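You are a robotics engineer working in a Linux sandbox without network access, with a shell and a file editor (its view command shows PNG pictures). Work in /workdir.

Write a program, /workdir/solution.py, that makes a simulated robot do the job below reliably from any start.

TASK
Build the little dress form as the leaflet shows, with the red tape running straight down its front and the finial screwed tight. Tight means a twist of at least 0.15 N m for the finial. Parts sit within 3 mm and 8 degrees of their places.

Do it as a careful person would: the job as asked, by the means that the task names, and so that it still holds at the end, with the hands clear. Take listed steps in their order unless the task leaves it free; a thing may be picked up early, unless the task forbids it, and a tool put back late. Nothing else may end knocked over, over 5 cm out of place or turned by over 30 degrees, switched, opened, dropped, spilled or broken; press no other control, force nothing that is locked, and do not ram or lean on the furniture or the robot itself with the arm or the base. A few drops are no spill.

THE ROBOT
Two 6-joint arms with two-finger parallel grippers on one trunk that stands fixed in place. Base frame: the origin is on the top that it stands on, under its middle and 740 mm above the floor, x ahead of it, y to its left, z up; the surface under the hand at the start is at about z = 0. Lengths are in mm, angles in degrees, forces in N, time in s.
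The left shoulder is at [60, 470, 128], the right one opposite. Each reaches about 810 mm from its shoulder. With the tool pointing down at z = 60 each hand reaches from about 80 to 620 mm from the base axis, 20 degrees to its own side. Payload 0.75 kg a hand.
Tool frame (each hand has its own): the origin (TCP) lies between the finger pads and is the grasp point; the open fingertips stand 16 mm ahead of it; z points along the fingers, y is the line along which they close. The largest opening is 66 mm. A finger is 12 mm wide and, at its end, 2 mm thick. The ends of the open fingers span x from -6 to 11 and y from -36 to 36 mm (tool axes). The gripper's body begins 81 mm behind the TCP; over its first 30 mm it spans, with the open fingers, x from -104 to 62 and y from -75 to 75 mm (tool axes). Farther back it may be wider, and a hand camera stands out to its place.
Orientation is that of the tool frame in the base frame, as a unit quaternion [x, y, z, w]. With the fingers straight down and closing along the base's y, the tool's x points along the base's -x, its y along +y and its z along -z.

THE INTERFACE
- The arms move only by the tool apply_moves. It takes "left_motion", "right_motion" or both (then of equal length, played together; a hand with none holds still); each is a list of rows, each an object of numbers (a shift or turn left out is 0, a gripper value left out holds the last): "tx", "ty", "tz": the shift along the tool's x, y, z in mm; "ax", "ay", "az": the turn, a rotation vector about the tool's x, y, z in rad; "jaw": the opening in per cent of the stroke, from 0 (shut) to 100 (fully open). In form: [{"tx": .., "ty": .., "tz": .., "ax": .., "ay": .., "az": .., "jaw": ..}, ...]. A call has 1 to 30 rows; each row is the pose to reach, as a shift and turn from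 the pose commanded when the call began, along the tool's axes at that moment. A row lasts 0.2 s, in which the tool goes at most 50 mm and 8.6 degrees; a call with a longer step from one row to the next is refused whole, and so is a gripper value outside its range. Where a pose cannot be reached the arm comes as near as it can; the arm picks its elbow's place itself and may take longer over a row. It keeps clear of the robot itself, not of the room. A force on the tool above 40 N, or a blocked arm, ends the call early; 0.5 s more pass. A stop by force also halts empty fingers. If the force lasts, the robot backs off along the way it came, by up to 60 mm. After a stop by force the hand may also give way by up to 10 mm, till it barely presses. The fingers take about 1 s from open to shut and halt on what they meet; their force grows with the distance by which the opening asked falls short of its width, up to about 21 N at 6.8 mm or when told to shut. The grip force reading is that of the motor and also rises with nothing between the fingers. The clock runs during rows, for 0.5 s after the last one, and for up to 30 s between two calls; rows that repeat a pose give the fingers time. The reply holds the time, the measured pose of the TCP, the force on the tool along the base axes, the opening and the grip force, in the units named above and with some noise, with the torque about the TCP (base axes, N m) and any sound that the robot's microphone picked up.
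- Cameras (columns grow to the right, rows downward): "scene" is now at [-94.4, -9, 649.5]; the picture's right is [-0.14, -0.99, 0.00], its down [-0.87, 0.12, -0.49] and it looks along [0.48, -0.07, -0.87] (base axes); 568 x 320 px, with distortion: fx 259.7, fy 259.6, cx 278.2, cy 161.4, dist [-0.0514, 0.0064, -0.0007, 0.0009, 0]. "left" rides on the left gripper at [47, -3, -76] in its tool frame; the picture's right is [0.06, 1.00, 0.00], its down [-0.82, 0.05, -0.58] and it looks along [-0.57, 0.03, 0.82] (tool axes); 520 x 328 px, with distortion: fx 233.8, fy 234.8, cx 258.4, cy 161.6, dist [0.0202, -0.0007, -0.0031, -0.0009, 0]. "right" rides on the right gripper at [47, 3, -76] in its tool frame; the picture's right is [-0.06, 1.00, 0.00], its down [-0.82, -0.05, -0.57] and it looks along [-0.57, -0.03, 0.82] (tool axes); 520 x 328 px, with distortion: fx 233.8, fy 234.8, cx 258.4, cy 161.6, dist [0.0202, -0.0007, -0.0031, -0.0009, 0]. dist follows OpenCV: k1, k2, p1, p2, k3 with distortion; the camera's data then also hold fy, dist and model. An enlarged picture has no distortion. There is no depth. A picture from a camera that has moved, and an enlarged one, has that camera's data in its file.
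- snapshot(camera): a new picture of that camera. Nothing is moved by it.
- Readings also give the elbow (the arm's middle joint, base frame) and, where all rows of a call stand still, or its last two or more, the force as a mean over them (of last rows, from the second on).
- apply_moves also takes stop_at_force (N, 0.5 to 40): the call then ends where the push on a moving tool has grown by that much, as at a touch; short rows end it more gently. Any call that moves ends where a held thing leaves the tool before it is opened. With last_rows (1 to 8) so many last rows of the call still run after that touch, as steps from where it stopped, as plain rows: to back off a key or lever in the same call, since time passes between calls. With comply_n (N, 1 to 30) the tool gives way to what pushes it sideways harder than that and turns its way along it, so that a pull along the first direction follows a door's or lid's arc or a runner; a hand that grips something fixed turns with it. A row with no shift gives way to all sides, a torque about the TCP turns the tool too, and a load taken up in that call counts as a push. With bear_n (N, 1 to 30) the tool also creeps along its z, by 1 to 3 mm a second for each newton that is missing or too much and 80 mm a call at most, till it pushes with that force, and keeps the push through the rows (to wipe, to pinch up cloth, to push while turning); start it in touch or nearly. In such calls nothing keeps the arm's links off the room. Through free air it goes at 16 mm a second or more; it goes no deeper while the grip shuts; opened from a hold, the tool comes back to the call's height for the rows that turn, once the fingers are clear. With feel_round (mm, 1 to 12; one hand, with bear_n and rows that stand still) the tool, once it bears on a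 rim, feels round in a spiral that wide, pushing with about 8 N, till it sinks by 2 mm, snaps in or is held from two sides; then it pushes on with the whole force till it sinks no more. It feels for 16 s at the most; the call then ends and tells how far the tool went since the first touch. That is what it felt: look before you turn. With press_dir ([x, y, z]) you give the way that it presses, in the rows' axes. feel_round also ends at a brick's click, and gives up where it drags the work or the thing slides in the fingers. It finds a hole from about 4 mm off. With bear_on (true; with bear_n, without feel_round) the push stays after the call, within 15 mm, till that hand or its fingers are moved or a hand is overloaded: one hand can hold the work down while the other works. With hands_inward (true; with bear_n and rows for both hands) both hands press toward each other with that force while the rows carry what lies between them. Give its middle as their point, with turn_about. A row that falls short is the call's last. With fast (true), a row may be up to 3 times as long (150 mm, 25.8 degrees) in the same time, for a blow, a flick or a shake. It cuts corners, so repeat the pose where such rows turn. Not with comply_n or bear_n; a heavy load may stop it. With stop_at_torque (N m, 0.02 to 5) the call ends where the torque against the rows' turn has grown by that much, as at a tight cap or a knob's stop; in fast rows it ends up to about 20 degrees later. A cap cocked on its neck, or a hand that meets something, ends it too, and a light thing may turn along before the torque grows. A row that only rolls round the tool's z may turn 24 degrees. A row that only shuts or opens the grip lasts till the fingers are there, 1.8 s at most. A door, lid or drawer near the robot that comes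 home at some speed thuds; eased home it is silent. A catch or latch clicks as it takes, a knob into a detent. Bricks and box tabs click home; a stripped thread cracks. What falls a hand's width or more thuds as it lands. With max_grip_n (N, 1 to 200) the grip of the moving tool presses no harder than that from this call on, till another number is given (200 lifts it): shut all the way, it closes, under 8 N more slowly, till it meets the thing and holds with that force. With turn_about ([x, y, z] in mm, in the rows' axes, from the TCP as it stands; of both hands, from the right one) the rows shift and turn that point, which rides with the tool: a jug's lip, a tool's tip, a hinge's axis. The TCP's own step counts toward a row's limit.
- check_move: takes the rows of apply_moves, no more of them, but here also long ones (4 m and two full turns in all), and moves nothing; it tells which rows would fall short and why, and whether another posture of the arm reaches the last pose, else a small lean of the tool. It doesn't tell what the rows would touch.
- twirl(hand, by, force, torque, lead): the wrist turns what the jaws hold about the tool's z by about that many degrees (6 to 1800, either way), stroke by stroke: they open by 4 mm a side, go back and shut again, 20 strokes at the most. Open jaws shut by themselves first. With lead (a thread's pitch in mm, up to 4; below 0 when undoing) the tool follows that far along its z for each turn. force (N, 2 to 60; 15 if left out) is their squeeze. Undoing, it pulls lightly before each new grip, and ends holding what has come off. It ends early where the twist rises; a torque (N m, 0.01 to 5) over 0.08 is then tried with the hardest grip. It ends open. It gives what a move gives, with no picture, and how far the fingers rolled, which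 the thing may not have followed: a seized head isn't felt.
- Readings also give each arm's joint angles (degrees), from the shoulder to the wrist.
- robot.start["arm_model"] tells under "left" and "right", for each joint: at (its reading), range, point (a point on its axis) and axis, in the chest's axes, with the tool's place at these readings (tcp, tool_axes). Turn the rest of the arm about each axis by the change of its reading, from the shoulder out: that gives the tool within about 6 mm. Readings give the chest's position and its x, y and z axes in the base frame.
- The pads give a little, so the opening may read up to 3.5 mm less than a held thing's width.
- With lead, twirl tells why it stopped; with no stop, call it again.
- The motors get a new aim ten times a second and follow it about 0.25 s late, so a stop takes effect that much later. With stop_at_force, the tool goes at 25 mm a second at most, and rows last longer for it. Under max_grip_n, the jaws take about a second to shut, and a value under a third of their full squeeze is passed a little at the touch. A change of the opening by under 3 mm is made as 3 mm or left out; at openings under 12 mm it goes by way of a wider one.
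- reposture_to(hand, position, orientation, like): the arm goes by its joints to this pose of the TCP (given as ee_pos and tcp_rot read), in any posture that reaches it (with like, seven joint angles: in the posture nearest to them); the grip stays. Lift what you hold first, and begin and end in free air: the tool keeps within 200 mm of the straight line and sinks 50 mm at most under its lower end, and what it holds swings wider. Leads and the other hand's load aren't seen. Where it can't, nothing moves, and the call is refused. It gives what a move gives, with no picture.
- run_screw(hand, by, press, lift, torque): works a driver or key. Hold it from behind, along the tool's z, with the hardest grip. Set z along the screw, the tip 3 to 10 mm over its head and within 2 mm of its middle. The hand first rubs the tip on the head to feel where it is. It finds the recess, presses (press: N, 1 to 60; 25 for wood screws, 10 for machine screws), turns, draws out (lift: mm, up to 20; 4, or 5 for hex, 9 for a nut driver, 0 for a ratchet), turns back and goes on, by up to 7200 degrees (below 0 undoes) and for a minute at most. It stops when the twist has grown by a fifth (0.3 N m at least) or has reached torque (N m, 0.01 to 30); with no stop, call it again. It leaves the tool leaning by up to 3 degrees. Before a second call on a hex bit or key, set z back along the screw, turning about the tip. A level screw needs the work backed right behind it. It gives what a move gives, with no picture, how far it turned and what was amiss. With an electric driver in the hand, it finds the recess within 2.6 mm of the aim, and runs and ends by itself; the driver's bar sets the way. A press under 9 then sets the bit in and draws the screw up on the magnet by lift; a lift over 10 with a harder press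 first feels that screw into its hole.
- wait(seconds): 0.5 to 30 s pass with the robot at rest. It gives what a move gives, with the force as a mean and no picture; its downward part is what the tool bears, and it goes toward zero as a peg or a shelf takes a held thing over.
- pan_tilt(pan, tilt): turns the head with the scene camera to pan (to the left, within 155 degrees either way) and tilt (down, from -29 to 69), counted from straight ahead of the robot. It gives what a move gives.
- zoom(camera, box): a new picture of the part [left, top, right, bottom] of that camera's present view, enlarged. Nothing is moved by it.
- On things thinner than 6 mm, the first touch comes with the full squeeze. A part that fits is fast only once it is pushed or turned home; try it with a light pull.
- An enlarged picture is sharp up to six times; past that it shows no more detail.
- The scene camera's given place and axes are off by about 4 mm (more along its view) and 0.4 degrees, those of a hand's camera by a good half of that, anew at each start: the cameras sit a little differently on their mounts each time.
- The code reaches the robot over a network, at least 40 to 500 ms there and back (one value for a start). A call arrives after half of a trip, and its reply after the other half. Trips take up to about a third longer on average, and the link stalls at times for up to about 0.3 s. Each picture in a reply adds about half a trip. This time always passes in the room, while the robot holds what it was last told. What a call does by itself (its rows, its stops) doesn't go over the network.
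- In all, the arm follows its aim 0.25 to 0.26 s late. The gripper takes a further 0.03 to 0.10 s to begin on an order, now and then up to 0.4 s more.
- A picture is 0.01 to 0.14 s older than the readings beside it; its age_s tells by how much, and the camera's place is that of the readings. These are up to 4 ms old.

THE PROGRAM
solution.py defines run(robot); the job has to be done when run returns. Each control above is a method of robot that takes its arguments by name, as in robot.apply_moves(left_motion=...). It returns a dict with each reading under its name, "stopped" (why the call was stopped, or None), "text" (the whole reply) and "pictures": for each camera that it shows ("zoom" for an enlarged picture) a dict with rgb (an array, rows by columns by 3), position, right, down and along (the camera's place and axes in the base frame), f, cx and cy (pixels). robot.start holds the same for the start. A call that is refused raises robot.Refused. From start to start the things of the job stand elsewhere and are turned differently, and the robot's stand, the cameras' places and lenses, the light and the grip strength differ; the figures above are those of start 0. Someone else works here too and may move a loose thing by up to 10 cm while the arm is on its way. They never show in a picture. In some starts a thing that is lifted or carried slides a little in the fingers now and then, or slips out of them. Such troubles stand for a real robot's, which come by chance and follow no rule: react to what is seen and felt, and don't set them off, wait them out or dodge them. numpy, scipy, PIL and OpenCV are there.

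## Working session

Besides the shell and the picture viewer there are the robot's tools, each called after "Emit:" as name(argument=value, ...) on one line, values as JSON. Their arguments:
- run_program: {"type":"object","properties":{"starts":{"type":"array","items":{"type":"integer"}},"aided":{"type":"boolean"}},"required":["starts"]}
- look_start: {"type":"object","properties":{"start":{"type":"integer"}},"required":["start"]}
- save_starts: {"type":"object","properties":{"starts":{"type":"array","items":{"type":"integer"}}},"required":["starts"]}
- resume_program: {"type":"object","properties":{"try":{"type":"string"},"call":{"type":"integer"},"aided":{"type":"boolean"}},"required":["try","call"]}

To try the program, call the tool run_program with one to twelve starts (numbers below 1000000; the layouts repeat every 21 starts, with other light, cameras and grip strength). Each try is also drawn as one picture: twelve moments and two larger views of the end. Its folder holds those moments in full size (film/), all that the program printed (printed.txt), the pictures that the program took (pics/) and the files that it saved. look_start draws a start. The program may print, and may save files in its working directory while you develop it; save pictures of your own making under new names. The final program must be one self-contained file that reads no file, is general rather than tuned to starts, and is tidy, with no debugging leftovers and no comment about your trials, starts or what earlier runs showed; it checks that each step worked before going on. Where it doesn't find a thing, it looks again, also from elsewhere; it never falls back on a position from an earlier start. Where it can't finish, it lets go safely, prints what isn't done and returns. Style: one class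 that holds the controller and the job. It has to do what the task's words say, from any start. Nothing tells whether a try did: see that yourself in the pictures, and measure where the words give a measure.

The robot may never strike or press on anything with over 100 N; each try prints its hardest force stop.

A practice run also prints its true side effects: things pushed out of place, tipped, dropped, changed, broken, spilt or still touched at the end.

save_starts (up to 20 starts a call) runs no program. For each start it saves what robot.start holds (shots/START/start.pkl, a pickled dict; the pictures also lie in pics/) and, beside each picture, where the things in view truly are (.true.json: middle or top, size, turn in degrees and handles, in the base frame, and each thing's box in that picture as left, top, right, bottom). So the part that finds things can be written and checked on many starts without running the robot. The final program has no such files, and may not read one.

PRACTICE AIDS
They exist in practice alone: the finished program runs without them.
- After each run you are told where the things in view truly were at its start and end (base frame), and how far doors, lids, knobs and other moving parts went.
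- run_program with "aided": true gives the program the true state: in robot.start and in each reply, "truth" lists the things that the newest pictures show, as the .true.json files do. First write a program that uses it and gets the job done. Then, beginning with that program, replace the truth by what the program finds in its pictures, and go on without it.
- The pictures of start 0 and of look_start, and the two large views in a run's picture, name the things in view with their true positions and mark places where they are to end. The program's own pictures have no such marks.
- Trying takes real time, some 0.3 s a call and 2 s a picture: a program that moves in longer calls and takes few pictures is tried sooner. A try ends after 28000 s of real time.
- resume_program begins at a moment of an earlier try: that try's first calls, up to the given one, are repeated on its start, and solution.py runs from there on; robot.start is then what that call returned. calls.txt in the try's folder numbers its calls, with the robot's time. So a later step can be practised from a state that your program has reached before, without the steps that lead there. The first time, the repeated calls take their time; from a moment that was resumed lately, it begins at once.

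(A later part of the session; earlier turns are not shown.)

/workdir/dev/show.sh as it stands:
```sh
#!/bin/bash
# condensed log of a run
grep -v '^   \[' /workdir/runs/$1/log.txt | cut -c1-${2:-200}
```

```bash
cd /workdir/dev; cat src/f_job.py src/h_screw.py src/i_steps.py src/z_run.py
```

```text
    def is_parked(self, hand):
        arm = self.arms[hand]
        return arm.parked is not None and abs(arm.q - arm.parked).max() < 3 * DEG

    def park(self, hand):
        arm = self.arms[hand]
        if not self.is_parked(hand):
            self.travel(hand, self.posture(hand, shift(260, arm.shoulder[1], 300) @ FINGERS_DOWN))
            arm.parked = arm.q

    def clear_view(self):
        """Takes the hands aside by a way that is free wherever the parts and the leaflet stand."""
        for hand, arm in self.arms.items():
            (x, y, z), side = self.tool(hand)[:3, 3], np.sign(arm.shoulder[1])
            self.glide(hand, shift(min(x, 290), side * max(side * y, 150), max(z, 230)) @ FINGERS_DOWN, 30)
        for hand in HANDS:
            self.park(hand)

    def viewpoints(self, hand, point, distances, slants, azimuths=(-np.pi, np.pi)):
        """Postures from which the hand's camera sees the point, the nearest first."""
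        draw, arm = self.random.uniform, self.arms[hand]
        found = [self.posture(hand, self.eye_pose(hand, point, draw(*distances), draw(*azimuths),
                                                  draw(*slants) * DEG)) for _ in range(80)]
        found = np.array([q for q in found if within_limits(q, 4 * DEG)]).reshape(-1, 6)
        room = self.room(hand, found, self.things(), load=self.load_of(hand))
        found = found[room > (25 if arm.calibrated else 50)]
        return found[np.argsort(norm((found - arm.q) * [2, 2, 2, 2, 2, 1], axis=1))]

    def hover(self, point, distances, slants, azimuths=(-np.pi, np.pi)):
        """Brings the camera of a free hand to see a point; gives that hand, or None."""
        for hand in sorted(HANDS, key=lambda hand: norm(self.arms[hand].shoulder - point)):
            choice = self.viewpoints(hand, point, distances, slants, azimuths)
            if len(choice) and not self.arms[hand].load:
                self.park(other_hand(hand))
                self.travel(hand, choice[0])
                return hand

    # -------------------------------------------------------------- finding things
    def missing(self):
        return [name for name in PARTS if name not in self.stored]

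    def unstack(self, name):
        """No longer counts a part, nor those above it, as built in."""
        if name in self.stack:
            del self.stack[self.stack.index(name):]
            self.snug = self.straight = False
            self.torques = []

    def forget(self, name):
        self.last_seen = self.middle(name)
        self.unstack(name)
        self.tape.pop(name, None)
        del self.stored[name]

    def find_front(self):
        """The form is to face the way that the leaflet faces."""
        for pan, tilt in ((0, 50), (0, 68), (45, 55), (-45, 55), (110, 68), (-110, 68), (150, 68), (-150, 68)):
            view = self.aim_head(pan, tilt)
            leaflet = find_leaflet(view, self.camera("scene"), materials(view))
            if leaflet is not None:
                self.furniture += leaflet_prisms(leaflet)
                self.front = -leaflet[:3, 1]
                return
        raise Setback("the leaflet was not found")

    def known_pixels(self, view):
        """Where the known parts show in a view; of the foot only the tenon counts, as a part may lie on it."""
        mask = np.zeros(view.size[::-1], bool)
        for name in self.stored:
            T = inv(self.camera(view.camera)) @ self.place(name)
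            if T[2, 3] > 80:
                mask |= grown(silhouette(view, SOLIDS[name][name == "foot":], T), 2 * view.f / T[2, 3])
        return mask

    def adopt(self, view, name, T):
        """Takes in a part newly seen at pose T; a low one that touches no other rests on the table."""
        balls, eye = part_balls(name), self.camera(view.camera)
        others = [found for other in self.stored for found in part_prisms(other, self.place(other))]
        alone = not others or gaps(np.c_[carry(T, balls[:, :3]), balls[:, 3] - 2], others).min() > 0
        self.assume(name, T, 0)
        self.rebase(name, lambda x: self.camera(view.camera, x) @ inv(eye) @ T, (view.camera,))
        self.loosen(SLOTS[name], spread(8, 8, 6, 4))
        if not self.measure(view, name):
            self.forget(name)
        elif alone and T[2, 2] > np.cos(6 * DEG) and abs(T[2, 3]) < 8:
            self.learn(lambda x: self.place(name, x)[2, [0, 1, 3]], (name,), np.diag([0.002, 0.002, 0.1]) ** 2)
        elif alone and lowest(name, T) < 10:
            self.learn(lambda x: np.array([lowest(name, self.place(name, x))]), (name,), np.eye(1))

    def inspect(self, camera, point):
        """An enlarged picture of a place with the camera's pose and what the pixels show; None if out of view."""
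        box = self.box(camera, point, 150)
        if box:
            view = self.take(camera, box)
            self.furnish(view)
            return view, self.camera(camera), materials(view)

    def vacant(self, point):
        return all(norm(self.middle(name) - point) > 16 for name in self.stored)

    def identify(self, camera, point):
        """Looks closely at a place, and takes in the missing part that lies there, if any."""
        def likeliest(ways, *rivals):
            found = [fit_on_table(*sight, name, point, ways(name), known) for name in self.missing()]
            return max([*rivals, *found], key=lambda guess: guess.score)

        sight, few = self.inspect(camera, point), len(self.missing()) <= 3
        if not sight:
            return
        known = self.known_pixels(sight[0])
        best = likeliest(lambda name: RESTING[name][:1])
        if few or best.score < 0.65:
            best = likeliest(lambda name: RESTING[name][1:], best)
        if few and 0.25 < best.score < 0.75:
            best = likeliest(leaning_poses, best)
        if best.score > 0.58 and self.vacant(carry(best.pose, middle_of(best.name))):
            self.adopt(best.view, best.name, best.pose)

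    def seek_on_stack(self, camera):
        """Looks for the parts that come next on the stack; where one is found, those under it must be seated."""
        self.count_stack()
        found = []
        for name in PARTS[len(self.stack):] if self.stack else ():
            sight = name not in self.stored and self.inspect(camera, carry(self.seat(name), middle_of(name)))
            if not sight:
                break
            found.append(fit_on_seat(*sight, name, self.seat(name), self.known_pixels(sight[0])))
            self.rebase(name, lambda x: self.seat(name, x), (BEARER[name],))
            self.loosen(SLOTS[name], SEATED)
        if found:
            best = max(found, key=lambda guess: guess.score)
            for guess in found:
                if best.score < 0.6 or PARTS.index(guess.name) >= PARTS.index(best.name):
                    del self.stored[guess.name]
            if best.score >= 0.6:
                self.adopt(best.view, best.name, best.pose)
                self.count_stack()

    def lookouts(self, hands_first):
        """Brings a camera to one place after the other, and names it each time."""
        head = [(0, 68), (0, 50), (40, 62), (-40, 62), (100, 68), (-100, 68)]
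        spots = [(x, y, 0) for x in (200, 40, 340) for y in (0, 170, -170, 340, -340)]
        for pan, tilt in [] if hands_first else head:
            self.aim_head(pan, tilt)
            yield "scene"
        for spot in sorted(spots, key=lambda spot: norm(spot - self.last_seen)):
            hand = self.hover(np.array(spot), (270, 330), (5, 30))
            if hand:
                yield hand

    def survey(self, hands_first=False):
        """Finds the parts whose places are not known."""
        lookouts = self.lookouts(hands_first)
        while self.missing():
            camera = next(lookouts, None)
            if camera is None:
                raise Setback("not found: " + ", ".join(self.missing()))
            self.seek_on_stack(camera)
            view = self.take(camera)
            points = blobs(view, self.camera(camera), materials(view), self.known_pixels(view))
            for point in points[:2 * len(self.missing()) + 4]:
                if self.missing() and self.vacant(point):
                    self.identify(camera, point)
        self.count_stack()

    def review(self):
        """Checks from the head that the loose parts and the top of the stack are where they were."""
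        def look(name, doubt):
            return self.track(self.close_up(self.middle(name), 150 if name == "foot" else 110), name, doubt)

        if self.stack[1:]:
            look("foot", spread(3, 0.1, 0.05, 0.1))
            self.expect_stack()
            self.seek_on_stack("scene")
        loose = [name for name in self.stored if name not in self.stack and not self.holder(name)]
        for name in loose + self.stack[::-1]:
            found = look(name, spread(1.5, 1, 1.5, 3))
            if found is False:
                for gone in self.pile()[self.pile().index(name):] if name in self.stack else [name]:
                    self.forget(gone)
            elif found and name in self.stack:
                if self.sits(name):
                    return
                self.unstack(name)

    def calibrate(self, hand):
        """Looks at the foot and its neighbours from many sides, which shows the arm's errors."""
        arm = self.arms[hand]
        self.park(other_hand(hand))
        for _ in range(12):
            foot = self.place("foot")[:3, 3]
            spot = foot + (len(arm.used) % 2) * 0.35 * (arm.shoulder - foot) * [1, 1, 0]
            choice = self.viewpoints(hand, spot, (200, 320), (5, 50))
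            if not len(choice):
                continue
            apart = [norm((choice - q) * [2, 2, 2, 2, 2, 1], axis=1) for q in arm.used]
            self.travel(hand, choice[np.min(apart, axis=0).argmax() if apart else 0])
            view = self.take(hand)
            near = sorted(self.stored, key=lambda name: (name != "foot", -SOLIDS[name][0].high[0]))
            if any([self.measure(view, name) for name in near]):
                arm.used.append(arm.q)
                arm.calibrated = len(arm.used) >= 3
            if len(arm.used) >= 7:
                return
        raise Setback(f"the {hand} hand's camera does not make out the parts")

    def keep_in_sight(self, hand, name):
        """Measures a part from a hand; where the hand sees that it is gone, it counts as missing."""
        found = self.track(self.take(hand), name, LOOSE)
        if found is False:
            self.forget(name)
            raise Setback(f"the {name} is not where it was")
        return found

    def find_tape(self, name):
        """Looks at a section from its front or back until it is clear where the tape is."""
        for attempt in range(6):
            if name in self.tape:
                return
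            azimuth = heading(self.place(name)) + (0.5 + attempt) * np.pi
            hand = self.hover(self.middle(name), (150, 260), (35, 65), (azimuth - 0.7, azimuth + 0.7))
            if hand:
                self.keep_in_sight(hand, name)
        if name not in self.tape:
            raise Setback(f"the tape of the {name} was not seen")

    # -------------------------------------------------------------- screwing the finial
    def at_finial(self, azimuth, lean, rise=0.0):
        """The tool pose with the fingers on either side of the finial, well clear of the cap."""
        return shift(*self.seat("finial")[:3, 3] + (0, 0, 13.5 + rise)) @ tool_turn(azimuth, lean) @ shift(*-PAD)

    def azimuth(self, plan):
        """Where the hand stands round the rod, counted like the plan's angles."""
        return plan.middle + wrap(heading(self.tool(plan.hand) @ turn(2, np.pi / 2)) - np.pi / 2 - plan.middle)

    def stroke_plan(self):
        """The hand and lean that can turn the finial farthest in one stroke, with that stroke's middle and span."""
        prisms, azimuths, plans = self.things(but=ROUND), np.arange(144) * -5 * DEG, []
        for hand in HANDS:
            for lean in np.arange(-30, 31, 5) * DEG:
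                run = np.array([self.posture(hand, self.at_finial(azimuth, lean, 4)) for azimuth in azimuths])
                good = [within_limits(q, 8 * DEG) for q in run] & (self.room(hand, run, prisms, 50) > 10)
                for first in range(72):
                    stroke = run[first:first + np.argmin(np.append(good[first:first + 35], False))]
                    if len(stroke) > 12 and abs(np.diff(stroke, axis=0)).max() < 1:
                        span, bend = (len(stroke) - 1) * 5 * DEG, stroke[:, 2].mean() - LOWEST[2]
                        merit = span - 2 * abs(lean) - 2 * np.exp(-bend / (12 * DEG)) - 0.1 * abs(stroke[:, 5].mean())
                        plans.append(Record(merit=merit, hand=hand, lean=lean, span=span,
                                            middle=azimuths[first] - span / 2))
        if not plans:
            raise Setback("no hand can turn the finial")
        return max(plans, key=lambda plan: plan.merit)

    def circle(self, plan, start, end, rise=-1.0, **options):
        """Carries the fingers round the rod, bearing down lightly unless raised; True if the torque ended that."""
        return self.sweep(plan.hand, lambda azimuth: self.at_finial(azimuth, plan.lean, rise), start, end,
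                          rise > 0, **options)

    def watch_top(self, hand, from_head=True):
        """Looks where the top of the form stands."""
        def shows_top(view):
            seen = [self.measure(view, name) for name in ("shoulder", "neck", "cap")]
            return self.track(view, "finial", spread(1, 1.5, 1, 0)), any(seen)

        finial, rest = shows_top(self.take(hand))
        if from_head or not (finial and rest):
            again = shows_top(self.close_up(self.middle("neck"), 110))
            finial, rest = finial or again[0], rest or again[1]
        if not (finial and rest and self.sits("finial")):
            raise Setback("the top of the form is not where it was")

    def straddle(self, plan):
        """Brings the open fingers down on either side of the finial."""
        self.park(other_hand(plan.hand))
        self.set_jaws(plan.hand, 66)
        self.travel(plan.hand, self.posture(plan.hand, self.at_finial(plan.middle, plan.lean, 22)))
        self.watch_top(plan.hand)
        self.glide(plan.hand, self.at_finial(plan.middle, plan.lean, 4), 5)
        self.set_jaws(plan.hand, FINIAL_GRIP + 17)

    def pinch(self, plan, azimuth):
        """Takes a new grip on the finial; from there the hand draws it over the middle of the foot."""
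        self.circle(plan, self.azimuth(plan), azimuth, 3)
        self.watch_top(plan.hand, from_head=self.snug)
        for _ in range(4):
            if norm(self.trim(plan.hand, PAD, carry(self.at_finial(azimuth, plan.lean), PAD))) < 1.2:
                break
        self.set_jaws(plan.hand, 0)
        if abs(self.arms[plan.hand].opening - FINIAL_GRIP) > 1.0:
            raise Setback("the fingers do not sit on the finial")
        self.expect_stack()

    def run_down(self, plan):
        """Screws the finial on by one stroke, which ends early where it gets snug."""
        start = plan.middle + plan.span / 2
        self.pinch(plan, start)
        stopped = self.circle(plan, start, start - plan.span, stop_at_torque=0.07)
        self.expect_stack(-SLACK, start - self.azimuth(plan))
        self.snug = stopped and self.off_seat("finial")[2] < 1.5

    def twist_felt(self, hand):
        """The torque with which the hand turns the finial, without the wrist's own friction."""
        moments = [self.reply[hand + "_moment"]]
        moments += [self.read(self.robot.wait(seconds=0.5))[hand + "_moment"] for _ in range(2)]
        axis = self.tool(hand)[:3, 2]
        return (np.mean(moments, axis=0) @ axis + WRIST_FRICTION) / axis[2]

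    def wrench(self, plan):
        """Turns the snug finial on by small steps, until the torque is ample or the fingers slip."""
        arm, azimuths = self.arms[plan.hand], plan.middle + np.append(21, np.arange(15, -22, -3)) * DEG
        self.pinch(plan, azimuths[0])
        felt, peak, opening = [0.0], 0.0, arm.opening
        for start, end in zip(azimuths, azimuths[1:]):
            self.circle(plan, start, end)
            felt.append(self.twist_felt(plan.hand))
            peak = max(peak, np.mean(felt[-2:]))
            if peak > AMPLE or (peak > 0.13 and felt[-1] < peak - 0.04) or arm.opening < opening - 0.7:
                break
        self.snug = peak > 0.08
        self.torques += [peak] * int(self.snug)
        self.circle(plan, end, end + max(felt[-1], 0.02) / STACK_STIFFNESS)
        self.expect_stack(-SLACK)

    def tight_enough(self):
        """Whether to stop tightening; the more often that was tried, the less margin is asked."""
        wanted = ENOUGH if len(self.torques) < 3 else TIGHT + 0.015 if len(self.torques) < 6 else 0
        return max(self.torques, default=0) > wanted

    def twist_of(self, name):
        """How far a part is turned from the line of the foot's tenon."""
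        return wrap(2 * (heading(self.place(name)) - heading(self.place("foot")))) / 2

    def straighten(self, plan):
        """Turns the wound-up form back by its finial, within the slack of the tenons, until the tape is in line."""
        for _ in range(4):
            now = self.azimuth(plan)
            self.circle(plan, now, now - self.twist_of("shoulder"))
            self.expect_stack(0)
            self.watch_top(plan.hand)
            if abs(self.twist_of("shoulder")) < 1.5 * DEG:
                break
        self.straight = True

    def tighten(self):
        """Screws the finial down stroke by stroke, tightens it and turns the form straight again."""
        plan = self.stroke_plan()
        self.straddle(plan)
        self.snug = self.snug or self.off_seat("finial")[2] < 0.7
        if self.tight_enough():
            self.pinch(plan, plan.middle)
        else:
            for _ in range(int(2.5 * THREAD / PITCH * 2 * np.pi / plan.span) + 8):
                (self.wrench if self.snug else self.run_down)(plan)
                if self.tight_enough():
                    break
                self.let_go(plan.hand)
            else:
                raise Setback("the finial does not get tight")
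        self.straighten(plan)
        self.let_go(plan.hand)

    # -------------------------------------------------------------- the steps in their order
    def advance(self):
        """Brings the next part one step nearer to its seat."""
        wanted = PARTS[len(self.stack)]
        held = next((arm.load for arm in self.arms.values() if arm.load), None)
        name = held or self.in_the_way() or self.hemmed_in() or wanted
        onward = name == wanted
        if not self.holder(name):
            if onward and name in TAPED and upright(self.place(name)):
                self.find_tape(name)
            self.pick(name, self.choose_grip(name, onward))
        hand = self.holder(name)
        cost, angle = self.seat_plan(name, hand, inv(self.grip_pose(name))) if onward else (np.inf, 0)
        if np.isfinite(cost) and self.taken_upright and not self.in_the_way():
            self.set_on(name, hand, angle)
        else:
            self.put_down(hand, onward)

    def withdraw(self, hand):
        """Lifts a hand from whatever it is at; a part that it has lost is taken as missing."""
        arm = self.arms[hand]
        if arm.load and not self.has_hold(hand):
            self.forget(arm.load)
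            arm.load = None
        if not arm.load and arm.opening < 60:
            self.let_go(hand)
        for rise in () if self.is_parked(hand) else (45, 30, 15):
            if within_limits(self.posture(hand, shift(z=rise) @ self.tool(hand))):
                self.glide(hand, shift(z=rise) @ self.tool(hand), 8)
                break
        if not arm.load and arm.opening < 60:
            self.set_jaws(hand, 66)

    def recover(self, keep_load):
        """Gets the hands clear and finds out how things stand; a part still held is kept or put down."""
        for hand in sorted(HANDS, key=self.is_parked):
            self.withdraw(hand)
            if self.arms[hand].load:
                if keep_load:
                    return
                self.put_down(hand, False)
            self.park(hand)
        self.review()

    def faults(self):
        """What is not done, as far as was last seen and felt."""
        if len(self.stack) < len(PARTS):
            return ["not built in: " + ", ".join(PARTS[len(self.stack):])]
        checks = {"the finial is not tight": max(self.torques, default=0) > TIGHT,
                  "the finial is not down on the cap": self.off_seat("finial")[2] < 3,
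                  "the tape does not run straight": abs(self.twist_of("shoulder")) < 5 * DEG}
        return [fault for fault, passed in checks.items() if not passed]

    def step(self):
        """Does what comes next; True once the form is seen to be finished, with the hands clear."""
        if self.front is None:
            self.clear_view()
            self.find_front()
        self.survey(hands_first=len(self.failed_grips) % 3 == 2)
        for hand in HANDS:
            if len(self.arms[hand].used) < 7:
                self.calibrate(hand)
        if len(self.stack) < len(PARTS):
            self.advance()
            return False
        if not self.straight:
            self.tighten()
        self.recover(keep_load=False)
        if self.faults():
            self.straight = False
            raise Setback("; ".join(self.faults()))
        return True

    def build(self):
        mishaps, setbacks, reason = (Setback, self.robot.Refused, np.linalg.LinAlgError), 0, "too many steps"
        for _ in range(70):
            try:
                if setbacks:
                    self.recover(keep_load=setbacks == 1)
                if self.step():
                    print(f"The dress form is built, its finial tightened with {max(self.torques):.2f} N m.")
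                    return
                setbacks = 0
            except mishaps as mishap:
                setbacks, reason = setbacks + 1, mishap
                if setbacks > 6:
                    break
        for _ in range(3):
            with suppress(*mishaps):
                self.recover(keep_load=False)
                break
        print(f"Gave up ({reason}). Not done: {'; '.join(self.faults()) or 'the last check'}.")


def run(robot):
    DressFormBuilder(robot).build()
```

```bash
cd /workdir/dev; cat src/g_build.py
```

```text
    # -------------------------------------------------------------- the stack
    def seat(self, name, x=None):
        """The pose in which a part sits on its tenon or on the rod, its tape to the front."""
        below = PARTS[PARTS.index(BEARER[name]):PARTS.index(name)]
        backwards = self.place(below[0])[:3, 1] @ self.front > 0
        return self.place(below[0], x) @ shift(z=sum(map(BODY_HEIGHT.get, below))) @ turn(2, np.pi * backwards)

    def seat_turns(self, name):
        return np.arange(24 if name in ROUND else 1 if name in TAPED else 2) * (15 if name in ROUND else 180) * DEG

    def off_seat(self, name, x=None):
        """A part's step from its seat; a turn that makes no difference to it is left out."""
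        T = inv(self.seat(name, x)) @ self.place(name, x)
        angle = heading(T) if name in ROUND else 0 if name in TAPED else np.pi * round(heading(T) / np.pi)
        return step_of(T @ turn(2, -angle))

    def sits(self, name):
        if name == "foot":
            return True
        off, high = self.off_seat(name), ENTRY[name] + 1 if name == "finial" else 3
        return norm(off[:2]) < 3 and -3 < off[2] < high and norm(off[3:]) < 7 * DEG

    def count_stack(self):
        """Adds to the stack the parts that are seen to sit on it."""
        for name in PARTS[len(self.stack):]:
            if name not in self.stored or self.holder(name) or not self.sits(name):
                return
            if name not in ("foot", "finial"):
                self.learn(lambda x: self.off_seat(name, x), (name, BEARER[name]), spread(0.5, 0.15, 0.2, 3))
            self.stack.append(name)

    def expect_stack(self, twist=None, screwed=0.0):
        """Believes the stack to stand true within its slack, each tenon twisted and the finial screwed by so much."""
        offsets = {name: inv(self.seat(name)) @ self.place(name) for name in self.stack[1:]}
        for name, T in offsets.items():
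            angle, height, doubt = heading(T), 0, SEATED
            if twist is not None and name not in ROUND:
                angle = np.pi * round(angle / np.pi) + twist
            if name == "finial":
                height = np.clip(T[2, 3] - PITCH * screwed / (2 * np.pi), 0, THREAD)
                doubt = spread(0.2, 0.8, 0.3, 1)
            self.rebase(name, lambda x: self.seat(name, x) @ turn(2, angle) @ shift(z=height), (BEARER[name],))
            self.loosen(SLOTS[name], doubt)

    def pile(self):
        """The stack and whatever else lies on it, from the bottom up."""
        axis = self.place("foot")[:2, 3]
        strays = [name for name in self.stored if name not in self.stack and not self.holder(name)
                  and norm(self.middle(name)[:2] - axis) < 45]
        return self.stack + sorted(strays, key=lambda name: self.middle(name)[2])

    def in_the_way(self):
        """The highest part that lies on the stack without belonging there, if any."""
        return None if self.pile() == self.stack else self.pile()[-1]

    # -------------------------------------------------------------- planning a grip
    def fits(self, hand, poses, prisms, opening):
        """The least room round the arm at these tool poses; -inf if one is out of reach."""
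        run = np.array([self.posture(hand, T) for T in poses])
        if not all(within_limits(q, 2 * DEG) for q in run) or np.ptp(run[:, 5]) > np.pi:
            return -np.inf
        return self.room(hand, run, prisms, opening, table=15).min()

    def pick_options(self, name, T, besides=()):
        """The grips that an arm can take on a part at pose T, also clear of further prisms, the best first."""
        prisms, found = [*self.things(but=(name,)), *besides], []
        for grip in grips(name, upright(T)):
            tool = T @ grip.tool
            if tool[2, 2] > -0.45 or abs(tool[2, 1]) > 0.5:
                continue
            poses = tool, tool @ shift(z=-25), tool @ shift(z=-60), shift(z=25) @ tool
            for hand in HANDS:
                for opening in (66, min(grip.width + 14, 66)):
                    corners = TIP + [(x, y, 0) for x in (-5, 5) for y in (-opening / 2 - 2, opening / 2 + 2)]
                    room = self.fits(hand, poses, prisms, opening)
                    if room > -4 and carry(tool, corners)[:, 2].min() > 0.7:
                        q = self.posture(hand, tool)
                        cost = grip.cost + 10 * np.exp(-room / 6) + (opening < 66) + 2 * abs(tool[2, 1])
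                        cost += sum(4 * np.exp(-norm(q - tried) / 0.4) for tried in self.failed_grips)
                        found.append(Record(cost=cost, hand=hand, grip=grip.tool, kind=grip.kind,
                                            width=grip.width, opening=opening))
                    if room > 8 or room == -np.inf:
                        break
        return sorted(found, key=lambda option: option.cost)

    def hemmed_in(self):
        """A later part that the growing form would put out of easy reach, if any."""
        foot = self.place("foot")
        for name in PARTS[len(self.stack) + 1:]:
            if norm(self.middle(name) - foot[:3, 3]) < 140:
                half = sum(map(BODY_HEIGHT.get, PARTS[:PARTS.index(name)])) / 2
                now, later = (min([99] + [option.cost for option in self.pick_options(name, self.place(name), form)])
                              for form in ([], [prism(foot @ shift(z=half), (16, 0), 27, half)]))
                if later > max(now + 2, 4):
                    return name

    def seat_plan(self, name, hand, grip):
        """How well a hand with this grip sets the part on the stack, and the turn it gives the part."""
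        prisms, seat, best = self.things(but=(name, self.stack[-1])), self.seat(name), (np.inf, 0)
        for angle in self.seat_turns(name):
            T = seat @ turn(2, angle) @ grip
            q = self.posture(hand, shift(z=ENTRY[name] + 8) @ T)
            cost = abs(q[5]) / (120 * DEG) + 4 * np.exp(-(q[2] - LOWEST[2]) / (12 * DEG))
            if cost < best[0]:
                poses = [T, shift(z=ENTRY[name] + 12) @ T]
                if name == "finial":
                    poses.append(seat @ turn(2, angle - FIRST_STROKE) @ shift(z=ENTRY[name] + 3) @ grip)
                room = self.fits(hand, poses, prisms, 50)
                best = min(best, (cost + 10 * np.exp(-room / 5) if room > 0 else np.inf, angle))
        return best

    def direct_grips(self, name, T, seat_costs):
        """The grips that take a part from pose T straight to its seat, the best first."""
        options = self.pick_options(name, T)
        for option in options:
            key = option.hand, option.kind
            if key not in seat_costs:
                seat_costs[key] = self.seat_plan(name, option.hand, option.grip)[0]
            option.cost += seat_costs[key]
        return sorted((option for option in options if option.cost < 12), key=lambda option: option.cost)

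    def table_poses(self, name, hand, grip):
        """Poses on free spots of the table to which a hand can bring a part, as upright as may be."""
        prisms, foot = self.things(but=(name,)), self.place("foot")[:3, 3]
        spots = np.array([(x, y, 20, 0) for x in range(80, 281, 25) for y in range(-300, 301, 30)], float)
        merit = np.minimum(gaps(spots, prisms), 85) - 0.1 * norm(spots[:, :3] - foot, axis=1)
        spots = spots[np.argsort(-merit)][:40]
        spots = spots[gaps(spots, prisms) > SOLIDS[name][0].high[0] + 10]
        found, tilts = [], -np.sign(grip[2, 0]) * np.arange(0, 101, 10) * DEG
        for tool in [grip @ turn(1, tilt) for tilt in tilts] + [FINGERS_DOWN]:
            part = tool @ inv(grip)
            part = shift(*-carry(part, middle_of(name)) * [1, 1, 0]) @ part
            part = shift(z=-lowest(name, part)) @ part
            if (carry(part @ grip, HAND_BALLS[:, :3])[:, 2] - HAND_BALLS[:, 3]).min() < 8:
                continue
            for x, y, _, _ in spots:
                for angle in self.random.uniform(-np.pi, np.pi, 6):
                    T = shift(x, y) @ turn(2, angle) @ part
                    poses = T @ grip, shift(z=25) @ T @ grip, T @ grip @ shift(z=-40)
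                    if self.fits(hand, poses, prisms, 66) > 12:
                        found.append(T)
                        break
            if found:
                break
        return found

    def choose_grip(self, name, onward):
        """A grip that goes on to the seat if there is one, else one that brings the part to a better spot."""
        T = self.place(name)
        direct = self.direct_grips(name, T, {}) if onward and upright(T) else []
        for spare in (6, 0):
            for option in direct[:20]:
                if self.accepts(option.hand, T @ option.grip, spare):
                    return option
            for option in self.pick_options(name, T)[:20]:
                hand, grip = option.hand, option.grip
                if self.accepts(hand, T @ grip, spare) and self.table_poses(name, hand, grip):
                    return option
        raise Setback(f"no hand can take the {name}")

    # -------------------------------------------------------------- picking up and letting go
    def attach(self, name, hand):
        self.rebase(name, lambda x: inv(self.tool(hand, x)) @ self.place(name, x), (hand, name))
        self.arms[hand].load, self.arms[hand].width = name, self.arms[hand].opening

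    def pick(self, name, option):
        hand, grip = option.hand, option.grip
        self.failed_grips.append(self.posture(hand, self.place(name) @ grip))
        self.travel(hand, self.posture(hand, self.place(name) @ grip @ shift(z=-60)))
        if abs(self.arms[hand].opening - option.opening) > 3:
            self.set_jaws(hand, option.opening)
        for back in (22, 5, 0):
            if not self.keep_in_sight(hand, name):
                raise Setback(f"the {name} is hidden from the hand")
            if back:
                self.glide(hand, self.place(name) @ grip @ shift(z=-back), 12)
        self.set_jaws(hand, min(option.width + 14, 66))
        spot = shift(*carry(self.place(name) @ grip, TIP))
        for rises in ((3, 1.4, 0), (-0.3,), (-0.6,)):
            if self.lower(hand, TIP, spot, rises, 1) < 0.8:
                break
        self.set_jaws(hand, 0)
        self.taken_upright = upright(self.place(name))
        self.attach(name, hand)
        self.loosen(SLOTS[name], spread(1.0, 0.7, 1.5, 2))
        self.glide(hand, shift(z=25) @ self.tool(hand), 8)
        self.check_load(hand, [self.take(hand)])
        self.failed_grips.clear()

    def has_hold(self, hand):
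        arm = self.arms[hand]
        return arm.opening > max(2, 0.4 * arm.width)

    def check_load(self, hand, views):
        """Measures the carried part; only if no view shows it where it was, it is taken to have slid."""
        name = self.arms[hand].load
        self.loosen(SLOTS[name], spread(0.2, 0.3, 0.3, 0.3))
        seen = [self.measure(view, name) for view in views]
        if False in seen:
            self.loosen(SLOTS[name], spread(1.5, 1.5, 1.5, 2) if any(seen) else 2 * LOOSE)
            seen = [self.measure(view, name) for view in (views[::-1] if seen[-1] else views)]
        if not (self.has_hold(hand) and any(seen)):
            raise Setback(f"the {name} is not seen in the hand")

    def let_go(self, hand):
        """Opens the fingers by a little first, so that the part comes to rest between them."""
        arm, name = self.arms[hand], self.arms[hand].load
        self.relax(hand)
        if name:
            self.rebase(name, lambda x: self.place(name, x), (hand, name))
            arm.load = None
        for more in (5, 12):
            self.set_jaws(hand, arm.opening + more)

    def put_down(self, hand, onward):
        name = self.arms[hand].load
        grip, seat_costs, best = inv(self.grip_pose(name)), {}, (np.inf, None)
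        for T in self.table_poses(name, hand, grip)[:20]:
            direct = self.direct_grips(name, T, seat_costs) if onward and self.taken_upright else []
            best = min(best, (direct[0].cost if direct else 99, T @ grip), key=lambda entry: entry[0])
            if best[0] < 2.5:
                break
        T = best[1]
        if T is None:
            raise Setback(f"there is no room to put the {name} down")
        self.travel(hand, self.posture(hand, shift(z=25) @ T))
        seen = self.track(self.take(hand), name, 2 * LOOSE)
        spot = shift(*carry(self.tool(hand), TIP) - (0, 0, lowest(name, self.place(name))))
        self.lower(hand, TIP, spot, np.arange(7 if seen else 22, -6, -2.5), 3 if seen else 20)
        self.let_go(hand)
        self.set_jaws(hand, 66)
        self.glide(hand, self.tool(hand) @ shift(z=-40), 12)
        self.loosen(SLOTS[name], spread(1, 1, 1.5, 2))
        if not (self.taken_upright and self.track(self.take(hand), name, LOOSE)):
            self.park(hand)
            self.forget(name)

    # -------------------------------------------------------------- setting on the stack
    def watch_joint(self, name, hand):
        """Looks at the carried part and the top of the stack from the hand and from the head."""
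        near, far = self.take(hand), self.close_up(self.seat(name)[:3, 3] + [0, 0, ENTRY[name]], 110)
        self.check_load(hand, [near, far])
        seen = [self.measure(near, other) for other in self.stack[::-1]]
        seen += [self.track(far, other, spread(1, 0.2, 0.5, 2)) for other in self.stack[:-4:-1]]
        if not any(seen):
            raise Setback("the stack is not where it was")

    def over_seat(self, name, angle, rise):
        """The tool pose that holds the carried part so high over its seat."""
        return self.seat(name) @ turn(2, angle) @ shift(z=rise) @ inv(self.grip_pose(name))

    def line_up(self, name, hand, angle, rise):
        """Holds the carried part square over its seat, however it has shifted in the fingers."""
        for _ in range(3):
            self.glide(hand, self.over_seat(name, angle, rise), 5)
            self.watch_joint(name, hand)
            amiss = between(self.tool(hand), self.over_seat(name, angle, rise))
            if norm(amiss[:3]) < 4 and norm(amiss[3:]) < 1.4 * DEG:
                return

    def dip(self, name, hand, attempt):
        """Lowers the carried part onto its tenon or rod, farther aside at each attempt; True if it goes home."""
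        entry, point = ENTRY[name], self.grip_pose(name)[:3, 3]
        aim = self.seat(name) @ turn(2, 2.4 * attempt) @ shift(0.45 * np.sqrt(max(attempt - 1, 0)))
        height = self.lower(hand, point, aim, entry + np.arange(4, -7, -1.3), entry + 1)
        if name == "finial":
            return height < THREAD + 0.9 + 0.2 * attempt
        if height > entry - 2.5:
            return False
        aim = self.seat(name) @ shift(*self.off_seat(name)[:2] / 2)
        self.lower(hand, point, aim, np.append(np.arange(height - 2.5, 0, -3), (-1.5, -3.5)), np.inf, 4.5)
        self.loosen(SLOTS[name], spread(0.3, 0.3, 0.5, 0.5))
        self.track(self.take(hand), name, LOOSE)
        return self.off_seat(name)[2] < 3.5 and norm(self.off_seat(name)[3:5]) < 7 * DEG

    def set_on(self, name, hand, angle):
        self.travel(hand, self.posture(hand, self.over_seat(name, angle, ENTRY[name] + 14)))
        self.watch_joint(name, hand)
        for attempt in range(14):
            self.line_up(name, hand, angle, ENTRY[name] + 5)
            if self.dip(name, hand, attempt):
                break
            self.glide(hand, shift(z=ENTRY[name] + 10 - self.off_seat(name)[2]) @ self.tool(hand), 5)
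            self.loosen(SLOTS[name], spread(0.5, 0.5, 1.5, 1))
        else:
            self.put_down(hand, True)
            raise Setback(f"the {name} does not go on")
        if name == "finial":
            rise = self.off_seat(name)[2] - 2.5
            self.sweep(hand, lambda angle: self.over_seat(name, angle, rise), angle, angle - FIRST_STROKE)
            self.expect_stack(-SLACK)
        self.let_go(hand)
        self.glide(hand, shift(z=14) @ self.tool(hand), 8)
        self.set_jaws(hand, 66)
        self.confirm_seated(name, hand)

    def confirm_seated(self, name, hand):
        self.loosen(SLOTS[name], spread(0.7, 1, 1, 1.5))
        for other in self.stack[1:]:
            self.loosen(SLOTS[other], spread(0.2, 0.02, 0.05, 0.7))
        if self.tape.get(name) == "inferred":
            del self.tape[name]
        view = self.take(hand)
        if self.track(view, name, LOOSE):
            for other in self.stack[:-4:-1]:
                self.track(view, other, spread(1, 0.2, 0.5, 2))
            if name in TAPED:
                self.find_tape(name)
            self.count_stack()
        if name not in self.stack:
            raise Setback(f"the {name} does not sit right")
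```

```bash
cd /workdir/dev; ./show.sh 056_start217 170 | sed -n '12,75p'
```

```text
[14] identify v7 [232. 296.] cap:0.92/1.0 neck:0.18/1.0
[15] adopt hem [ 128.6 -199.8   13.5   -2.4    0. ] ([137.0, -200.0, 14.0], 177.0, 0)
[15] identify v8 [ 131. -196.] hem:0.93/1.0 shoulder:0.14/1.0 hip:0.13/1.0 hip:0.12/1.0
[16] adopt neck [ 160.7 -302.8    9.    -0.2    0. ] ([171.0, -303.0, 9.0], -100.0, 0)
[16] identify v9 [ 165. -297.] neck:0.81/1.0
[17] tape hip inferred 
[17] adopt hip [117.9 152.4  29.5 171.4   0. ] ([125.0, 151.0, 30.0], 172.0, 0)
[17] identify v10 [127. 153.] hip:0.85/1.0 hip:0.75/1.0 hip:0.53/-0.9 hip:0.52/-0.9
[18] tape shoulder seen 
[18] adopt shoulder [   1.4 -123.7   33.   -32.8    0.1] ([12.0, -123.0, 33.0], -33.0, 0)
[18] identify v11 [  10. -118.] shoulder:0.79/1.0 shoulder:0.59/1.0 shoulder:0.50/-0.8 shoulder:0.39/-0.8
[19] identify v12 [ -53. -219.] 
[20] identify v13 [-51. 217.] 
[21] identify v14 [ -55. -534.] foot:0.06/1.0 foot:0.05/1.0 foot:0.04/1.0 foot:0.04/1.0
[22] adopt foot [170.3 -50.6  16.5  89.7   0. ] ([180.0, -50.0, 17.0], -90.0, 0)
[22] identify v15 [183. -50.] foot:0.88/1.0 foot:0.87/1.0 foot:0.79/1.0 foot:0.76/1.0
[37] tape hip seen 
[58] grip column right 0.2 66 0 q [ 58.  21.  92.   1.  68. -54.]
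[71] held [-1.5 -0.2  0.4 -0.6  0.6 -0.2] 10.8
[91] dip column 0 True [-0.4  0.   0.2  0.1 -0.5  0.1] [1.0, 4.2, 11.3]
[97] set True [-0.3 -0.2  0.   0.  -0.1  0. ] [175.1 -51.   53.8  90.    0.1] ([180.0, -50.0, 54.0], 90.0, 0)
[98] grip hem right 0.2 66 0 q [  74.   -1.  132.    1.   50. -103.]
[112] held [-0.9  0.1 -0.6  0.6 -0.2 -0. ] 10.8
[131] dip hem 0 True [-0.3 -0.  -0.4  0.4 -0.5  1. ] [-2.7, -6.8, 2.4]
[137] set True [-0.1 -0.1 -0.   0.  -0.   0.8] [175.9 -50.7  87.8 -89.    0.1] ([180.0, -49.0, 88.0], 91.0, 0)
[140] grip hip left 1.4 66 10 q [-72.   5. 117.  -9.  64. 120.]
[154] held [-0.6  0.5  0.9  0.2 -0.2  0.6] 11.2
[155] SOUND thud
[155] STOP stopped in row 19 (left hand): the held thing left the tool; the commanded pose is now the measured one
[155] SETBACK the left arm did not get through: stopped in row 19 (left hand): the held thing left the tool; the commanded pose is now the measured one ['travel', 'run_jo
[163] seek v55 hip:0.00/1.0 hip:0.00/1.0 hip:0.00/1.0 hip:0.00/1.0
[173] seek v64 hip:0.00/1.0 hip:0.00/1.0 hip:0.00/1.0 hip:0.00/1.0
[175] tape hip inferred 
[175] adopt hip [ 81.   46.9  28.8 -78.5  89.8] ([86.0, 48.0, 27.0], -78.0, 90)
[175] identify v66 [92. 50.] hip:0.94/0.0 hip:0.92/0.0 hip:0.85/0.0 hip:0.85/0.0
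[176] grip hip left 26.2 66 90 q [-86.  11. 112.   4.  43. -11.]
[189] held [ 0.1 -0.1 -0.1  0.3 -0.   0.5] 46.8
[189] PUT hip True
[204] put False ([125.0, 81.0, 27.0], 25.0, 90)
[207] seek v73 hip:0.00/1.0 hip:0.00/1.0 hip:0.00/1.0 hip:0.00/1.0
[209] tape hip inferred 
[209] adopt hip [121.2  80.1  27.5  25.   90.7] ([125.0, 81.0, 27.0], 25.0, 90)
[209] identify v75 [124.  86.] hip:0.95/-0.0 hip:0.95/-0.0 hip:0.94/-0.0 hip:0.88/-0.0
[210] grip hip left 12.9 66 80 q [-80.  28.  88.   2.  77. 163.]
[224] held [-0.3  2.3  0.5  0.4  0.5  0.5] 18.8
[224] PUT hip True
[228] TRACK hip left True [-0.2  6.5 -1.8 28.3 -2.2  3. ] v80
[240] put False ([112.0, 100.0, 30.0], -14.0, 0)
[243] seek v82 hip:0.00/1.0 hip:0.00/1.0 hip:0.00/1.0 hip:0.00/1.0
[245] tape hip seen 
[245] adopt hip [107.8  99.5  29.5 -14.5   0.1] ([112.0, 100.0, 30.0], -14.0, 0)
[245] identify v84 [111. 101.] hip:0.76/1.0 hip:0.72/-0.9 hip:0.69/-1.0 hip:0.68/-0.9
[246] grip hip right 1.2 66 10 q [ 81.  49.  43.  11.  87. -85.]
[259] held [ 0.2  0.3 -0.6  0.  -0.1 -0.4] 10.8
[279] dip hip 0 True [-1.6  0.2  0.2  0.1 -0.2 -0.6] [2.1, 3.9, 12.5]
[285] set True [-0.4  0.5  0.  -0.   0.  -0.5] [178.2 -50.  119.8 -90.2   0.1] ([182.0, -49.0, 120.0], -90.0, 0)
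[286] grip waist right 0.2 66 0 q [ 41.  -5. 131.   1.  55.  23.]
[300] held [-0.8 -1.   0.4 -0.8  0.5  0.3] 10.8
[320] dip waist 0 True [-0.6  0.2  0.6  1.   1.4  0.2] [2.1, 7.2, 8.3]
[326] set True [-0.1  0.5 -0.   0.3 -0.   0.8] [177.5 -49.9 163.7 -89.9   0.1] ([181.0, -49.0, 164.0], -90.0, 0)
[329] grip bust left 2.5 66 20 q [ -59.   21.   97.    9.   82. -163.]
[342] held [-0.8  0.2 -0.   0.5  0.3 -0.1] 10.8
[347] tape bust seen 
[363] dip bust 0 True [ 0.5  0.2 -0.3 -0.1  0.  -0.3] [4.1, -11.9, 5.5]
```

```bash
cd /workdir/dev; ./show.sh 056_start218 150 | grep -E 'dip|grip|held|END' | tail -32; echo; ./show.sh 056_start210 220 | grep -E 'wrench|END|snug' ; ./show.sh 056_start210 120 | grep pinch | tail -2; cat smoke.py | head -50
```

```text
[100] dip column 0 False [ 0.8  0.6  6.6  0.5  1.6 -0.2] [-3.7, 14.9, 2.0]
[117] dip column 1 True [-0.2  0.4 -1.2  0.5  0.  -0.2] [2.5, -14.3, 4.8]
[127] grip hem right 1.3 66 10 q [100. -16. 149.  -5.  59. 155.]
[140] held [-1.4 -0.  -0.4  0.9 -0.   1.3] 11.0
[161] dip hem 0 True [-0.7  0.4 -0.7  0.2 -0.  -0.2] [0.9, 3.1, 13.3]
[170] grip hip left 1.4 66 10 q [-53.  37.  66.  -7.  87. 145.]
[184] held [ 0.3  0.6 -0.  -0.2  0.3  0.6] 11.0
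[204] dip hip 0 True [ 1.   0.  -0.6 -0.3 -0.1  0.5] [2.7, -10.6, 3.9]
[213] grip waist right 0.3 66 0 q [ 71.  -4. 130.  -0.  57. 123.]
[226] held [ 0.1 -0.4 -0.  -0.5 -0.3  0.7] 11.0
[247] dip waist 0 True [ 0.4 -0.2  0.5 -0.   1.6 -0.3] [1.6, 6.2, 11.1]
[256] grip bust left 2.5 66 20 q [-42.   3. 124. -24.  47.  79.]
[269] held [-0.2  0.1  1.5 -0.2 -0.2 -0.8] 11.0
[289] dip bust 0 True [-0.1  0.5 -0.6  0.1 -0.5 -0.1] [3.4, -11.7, 5.0]
[298] grip shoulder right 0.5 66 0 q [ 14.  -1. 127.  -0.  56.  93.]
[312] held [-0.4  0.2 -0.5 -0.5  0.1 -0.1] 4.2
[333] dip shoulder 0 True [ 0.3 -0.1 -0.6 -0.2 -0.4 -0.2] [3.1, 11.2, 6.9]
[340] grip neck right 1.7 66 10 q [ 48.  18. 107.  11.  52. -68.]
[355] held [ 0.3 -0.3  0.   1.3 -0.1 -0.1] 24.3
[383] dip neck 0 True [ 0.5  0.3 -1.1  0.2 -0.   0. ] [3.3, 8.5, 6.4]
[392] grip cap left 4.2 66 30 q [-75.  -4. 146. -38.  55. 137.]
[406] held [-0.6 -0.4 -0.1  0.2 -0.8 -0. ] 30.4
[422] dip cap 0 False [-1.   0.  15.   0.2 -1.1 -0. ] [2.4, -11.2, 7.8]
[435] dip cap 1 False [ 1.   0.7 14.9  0.6 -1.3  0. ] [3.3, -9.8, 11.8]
[448] dip cap 2 False [ 1.9  0.2 14.7 -0.1 -0.1 -0. ] [2.6, -9.5, 13.5]
[461] dip cap 3 False [ 0.4  0.7 14.8  0.2 -0.6  0. ] [3.0, -11.9, 7.3]
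[474] dip cap 4 False [-0.8  0.1 14.6  0.2 -0.7 -0. ] [3.0, -12.1, 7.8]
[493] dip cap 5 True [ 0.8 -0.1 -1.6 -0.5  1.1  0. ] [1.1, 0.9, -0.4]
[502] grip finial right 2.8 66 20 q [ 85.  54.  46. -20.  77.  69.]
[516] held [-0.6 -0.2  0.   0.1  1.3  0.4] 25.1
[532] dip finial 0 True [-0.4 -0.1  5.8  0.4  1.7  0. ] [2.9, 6.6, 10.3]
[743] END [] [0.23] [-0.2 -0.4 -0.7 -0.9 -1.1 -1.3 -0. ] ('-90.0 89.0 89.0 -93.0 -95.0 -93.0 -90.0', [180.0, -50.0, 249.0], ([181.0, -50.0, 288.0], -9

[604] snug 66 0.0
[643] wrench [0.07 0.09 0.06 0.1  0.09 0.13 0.12 0.17 0.16 0.12] 25.6
[689] wrench [0.12 0.1  0.1  0.05 0.06 0.07 0.14 0.15 0.12 0.15 0.19 0.11] 25.3
[713] wrench [0.11 0.13 0.14 0.12 0.05] 25.6
[727] END [] [0.17 0.17 0.13] [-0.2 -0.5 -0.7 -0.9 -1.2 -1.4 -0.1] ('-90.0 91.0 92.0 -90.0 -93.0 -93.0 -91.0', [179.0, 0.0, 249.0], ([179.0, 0.0, 288.0], -92.0, 0))
[652] pinch 25.6 21.6 [  0.2  -0.2  -0.2 -15.5] ('-90.0 88.0 85.0 -98.0 -100.0 -103.0 -105.0', [179.0, 0.0, 249.0], ([18
[697] pinch 25.6 22.9 [  0.3  -0.3  -0.1 -15.5] ('-90.0 87.0 85.0 -98.0 -100.0 -103.0 -105.0', [178.0, -1.0, 249.0], ([1
"""stand-in for the robot (play model, still pictures): catches plain errors"""
import pickle,sys,os,json,glob,numpy as np,cv2,runpy
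from scipy.spatial.transform import Rotation as Rot
st=int(sys.argv[1]); S=pickle.load(open(f'/workdir/shots/{st}/start.pkl','rb'))
G=runpy.run_path('/workdir/solution.py'); globals().update({k:G[k] for k in 'forward backward nudge between droop play pose quaternion_matrix DEG norm ROW_KEYS'.split()})
tr=[]
for f in glob.glob(f'/workdir/shots/{st}/pics/*.true.json'): tr+=json.load(open(f)).get('things',[])
S['truth']=tr; rng=np.random.default_rng(st)
class R:
    start=S; Refused=KeyError
    def __init__(s):
        s.r=dict(S); s.sh={}; s.q={}; s.c={}; s.aim={}
        for h in('left','right'):
            s.sh[h]=np.add(S['chest position'],S['arm_model'][h]['point'][1]); s.q[h]=backward(s.sh[h],pose(quaternion_matrix(S[h+'_tcp_rot']),S[h+'_ee_pos']))
            s.c[h]=forward(s.sh[h],s.q[h]-droop(s.q[h])); s.aim[h]=s.c[h].copy()
    def apply_moves(s,**k):
        for h in('left','right'):
            c0=s.c[h]
            for w in k.get(h+'_motion',[]):
                c=c0@nudge(np.array([w.get(x,0) for x in ROW_KEYS])); d=between(s.c[h],c); assert norm(d[:3])<50 and norm(d[3:])<8.6*DEG,d; s.c[h]=c
                n=c@nudge(rng.normal(0,[.3]*3+[.13*DEG]*3)); d=between(s.aim[h],n)
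                if norm(d[:3])>.8: s.aim[h][:3,3]=n[:3,3]
                if norm(d[3:])>.5*DEG: s.aim[h]=n
                a=backward(s.sh[h],s.aim[h])
                for _ in range(2): q=s.q[h]; g=droop(a); s.q[h]=np.clip(q,a+g-play(a),a+g+play(a))
                T=forward(s.sh[h],s.q[h]); s.r[h+'_ee_pos']=T[:3,3].round(1); s.r[h+'_tcp_rot']=Rot.from_matrix(T[:3,:3]).as_quat().round(3)
        return dict(s.r)
    def pan_tilt(s,**k): return dict(s.r)
    def check_move(s,**k): return {'text':''}
    def wait(s,**k): return dict(s.r)
    def snapshot(s,camera): return {'pictures':{camera:S['pictures'][camera]}}
    def zoom(s,camera,box): return {'pictures':{'zoom':S['pictures'][camera]}}
d=f'/workdir/runs/sim_start{st}'; os.makedirs(d,exist_ok=True); os.chdir(d)
G['run'](R())
```

```bash
cd /workdir/runs; for d in 052_start* 056_start*; do [ -s $d/log.txt ] || continue; grep -q wrench $d/log.txt || continue; echo "= $d $(grep ' plan ' $d/log.txt | cut -d' ' -f3- | tr '\n' ';') F=$(grep pinch $d/log.txt | tail -1 | cut -d' ' -f4)"; grep wrench $d/log.txt | cut -c1-120; done; grep -A6 -B8 'out of reach' 056_start217/log.txt | grep -v '^   \[' | cut -c1-220
```

```text
= 052_start110 right 10 -285 170; F=23.8
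[528] wrench [ 0.01 -0.01  0.02 -0.    0.04  0.02  0.02  0.01  0.01  0.02  0.02  0.03 -0.  ] 25.4
[587] wrench [ 0.03  0.03  0.02  0.02  0.04  0.02  0.01  0.01  0.02  0.01  0.02  0.   -0.01] 25.4
[662] wrench [ 0.02 -0.01  0.01  0.03  0.04  0.04  0.01  0.02  0.01  0.02  0.    0.01  0.02] 25.3
[746] wrench [0.01 0.03 0.01 0.01 0.   0.02 0.02 0.03 0.03 0.02 0.03 0.03 0.  ] 25.3
[838] wrench [0.08 0.11 0.14 0.14 0.14 0.14 0.17 0.19 0.22 0.24] 25.4
= 052_start113 right 15 -288 165;right 15 -288 165; F=33.2
[591] wrench [-0.02  0.02  0.01 -0.    0.02  0.03  0.01  0.01  0.03 -0.01  0.04  0.01  0.01] 25.2
[659] wrench [ 0.03  0.02  0.03  0.02  0.01  0.04  0.02  0.03  0.02 -0.    0.04  0.04  0.01] 25.4
[715] wrench [0.02 0.06 0.03 0.03 0.04 0.01 0.03 0.04 0.05 0.03 0.01 0.02 0.02] 25.1
[773] wrench [-0.01  0.01  0.    0.02  0.02  0.02  0.04  0.04  0.07  0.02  0.04  0.06  0.04] 25.1
[857] wrench [0.01 0.03 0.02 0.   0.02 0.04 0.02 0.02 0.04 0.04 0.05 0.   0.02] 25.2
[922] wrench [-0.    0.02  0.02  0.03  0.03  0.01  0.    0.02 -0.02  0.03  0.03  0.04  0.04] 25.4
[981] wrench [ 0.   -0.01  0.01  0.03  0.01  0.05 -0.    0.03  0.04  0.02  0.04  0.02  0.02] 25.3
[1041] wrench [ 0.02  0.01  0.02  0.    0.01  0.02 -0.    0.02  0.    0.05  0.03  0.01  0.01] 25.3
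[1123] wrench [ 0.01  0.06 -0.01  0.01  0.03  0.02  0.02  0.02 -0.01  0.    0.05  0.05  0.01] 25.4
[1186] wrench [ 0.02  0.01  0.01  0.02  0.03 -0.01  0.02  0.02  0.02  0.03 -0.01  0.02  0.02] 25.3
[1245] wrench [0.03 0.04 0.02 0.01 0.02 0.02 0.03 0.03 0.07 0.04 0.01 0.06 0.04] 25.3
[1302] wrench [0.02 0.02 0.02 0.02 0.05 0.05 0.04 0.03 0.02 0.04 0.07 0.02 0.02] 25.4
[1356] wrench [0.09 0.06 0.09 0.11 0.13 0.15 0.18 0.19 0.21 0.21 0.22 0.16] 25.3
= 052_start115 left 0 -435 170; F=22.2
[615] wrench [0.12 0.19 0.22 0.21 0.14] 25.4
= 052_start117 right 0 -285 170;right 5 -285 170; F=32.6
[619] wrench [0.14 0.15 0.11 0.17 0.17 0.15 0.16 0.15 0.18 0.2  0.23 0.24] 25.3
= 052_start118 right 0 -285 170; F=33.2
[603] wrench [0.06 0.1  0.08 0.12 0.14 0.15 0.15 0.17 0.18 0.23 0.2  0.23 0.3 ] 25.2
= 052_start119 right 10 -285 170; F=33.1
[525] wrench [0.03 0.02 0.04 0.03 0.04 0.   0.03 0.02 0.01 0.01 0.05 0.03 0.04] 25.2
[581] wrench [ 0.02  0.03 -0.01  0.03 -0.01  0.01  0.05  0.02  0.02  0.03  0.02  0.03  0.01] 25.2
[712] wrench [-0.01 -0.02  0.03  0.07  0.09  0.18  0.24  0.26] 25.4
= 052_start123 right 0 -290 170; F=33.2
[599] wrench [0.06 0.1  0.11 0.15 0.12 0.19 0.16 0.2  0.23 0.26] 25.1
= 056_start200 left 0 -430 170; F=25.3
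[625] wrench [0.07 0.11 0.18 0.16 0.22 0.19 0.14] 25.4
= 056_start210 left 25 -75 150; F=22.9
[643] wrench [0.07 0.09 0.06 0.1  0.09 0.13 0.12 0.17 0.16 0.12] 25.6
[689] wrench [0.12 0.1  0.1  0.05 0.06 0.07 0.14 0.15 0.12 0.15 0.19 0.11] 25.3
[713] wrench [0.11 0.13 0.14 0.12 0.05] 25.6
= 056_start214 left 5 -430 170; F=33.7
[645] wrench [0.02 0.02 0.04 0.05 0.01 0.03 0.02 0.04 0.04 0.02 0.02 0.04 0.03] 25.0
[702] wrench [0.04 0.05 0.04 0.07 0.05 0.07 0.09 0.13 0.13 0.14 0.18 0.19 0.23] 25.4
= 056_start215 right 5 -288 165; F=32.9
[604] wrench [0.11 0.12 0.17 0.23 0.23] 25.2
= 056_start217 right 5 -285 170; F=32.8
[699] wrench [-0.   -0.02  0.03  0.05  0.1   0.16  0.24  0.28] 25.2
= 056_start218 right 10 -285 160; F=31.5
[729] wrench [0.03 0.14 0.15 0.16 0.18 0.2  0.22 0.24] 25.1
= 056_start219 left 10 -432 165; F=32.8
[639] wrench [0.05 0.14 0.2  0.23 0.21 0.15] 25.3
[523] held [-0.6 -0.4  0.2 -1.6  0.4  0.1] 25.2
[538] dip finial 0 True [-0.9  0.2  6.4  0.  -0.7  0. ] [1.9, -8.3, 5.4]
[542] SETBACK a pose is out of reach ['advance', 'set_on', 'glide', 'run_joints']
[549] plan right 5 -285 170
```

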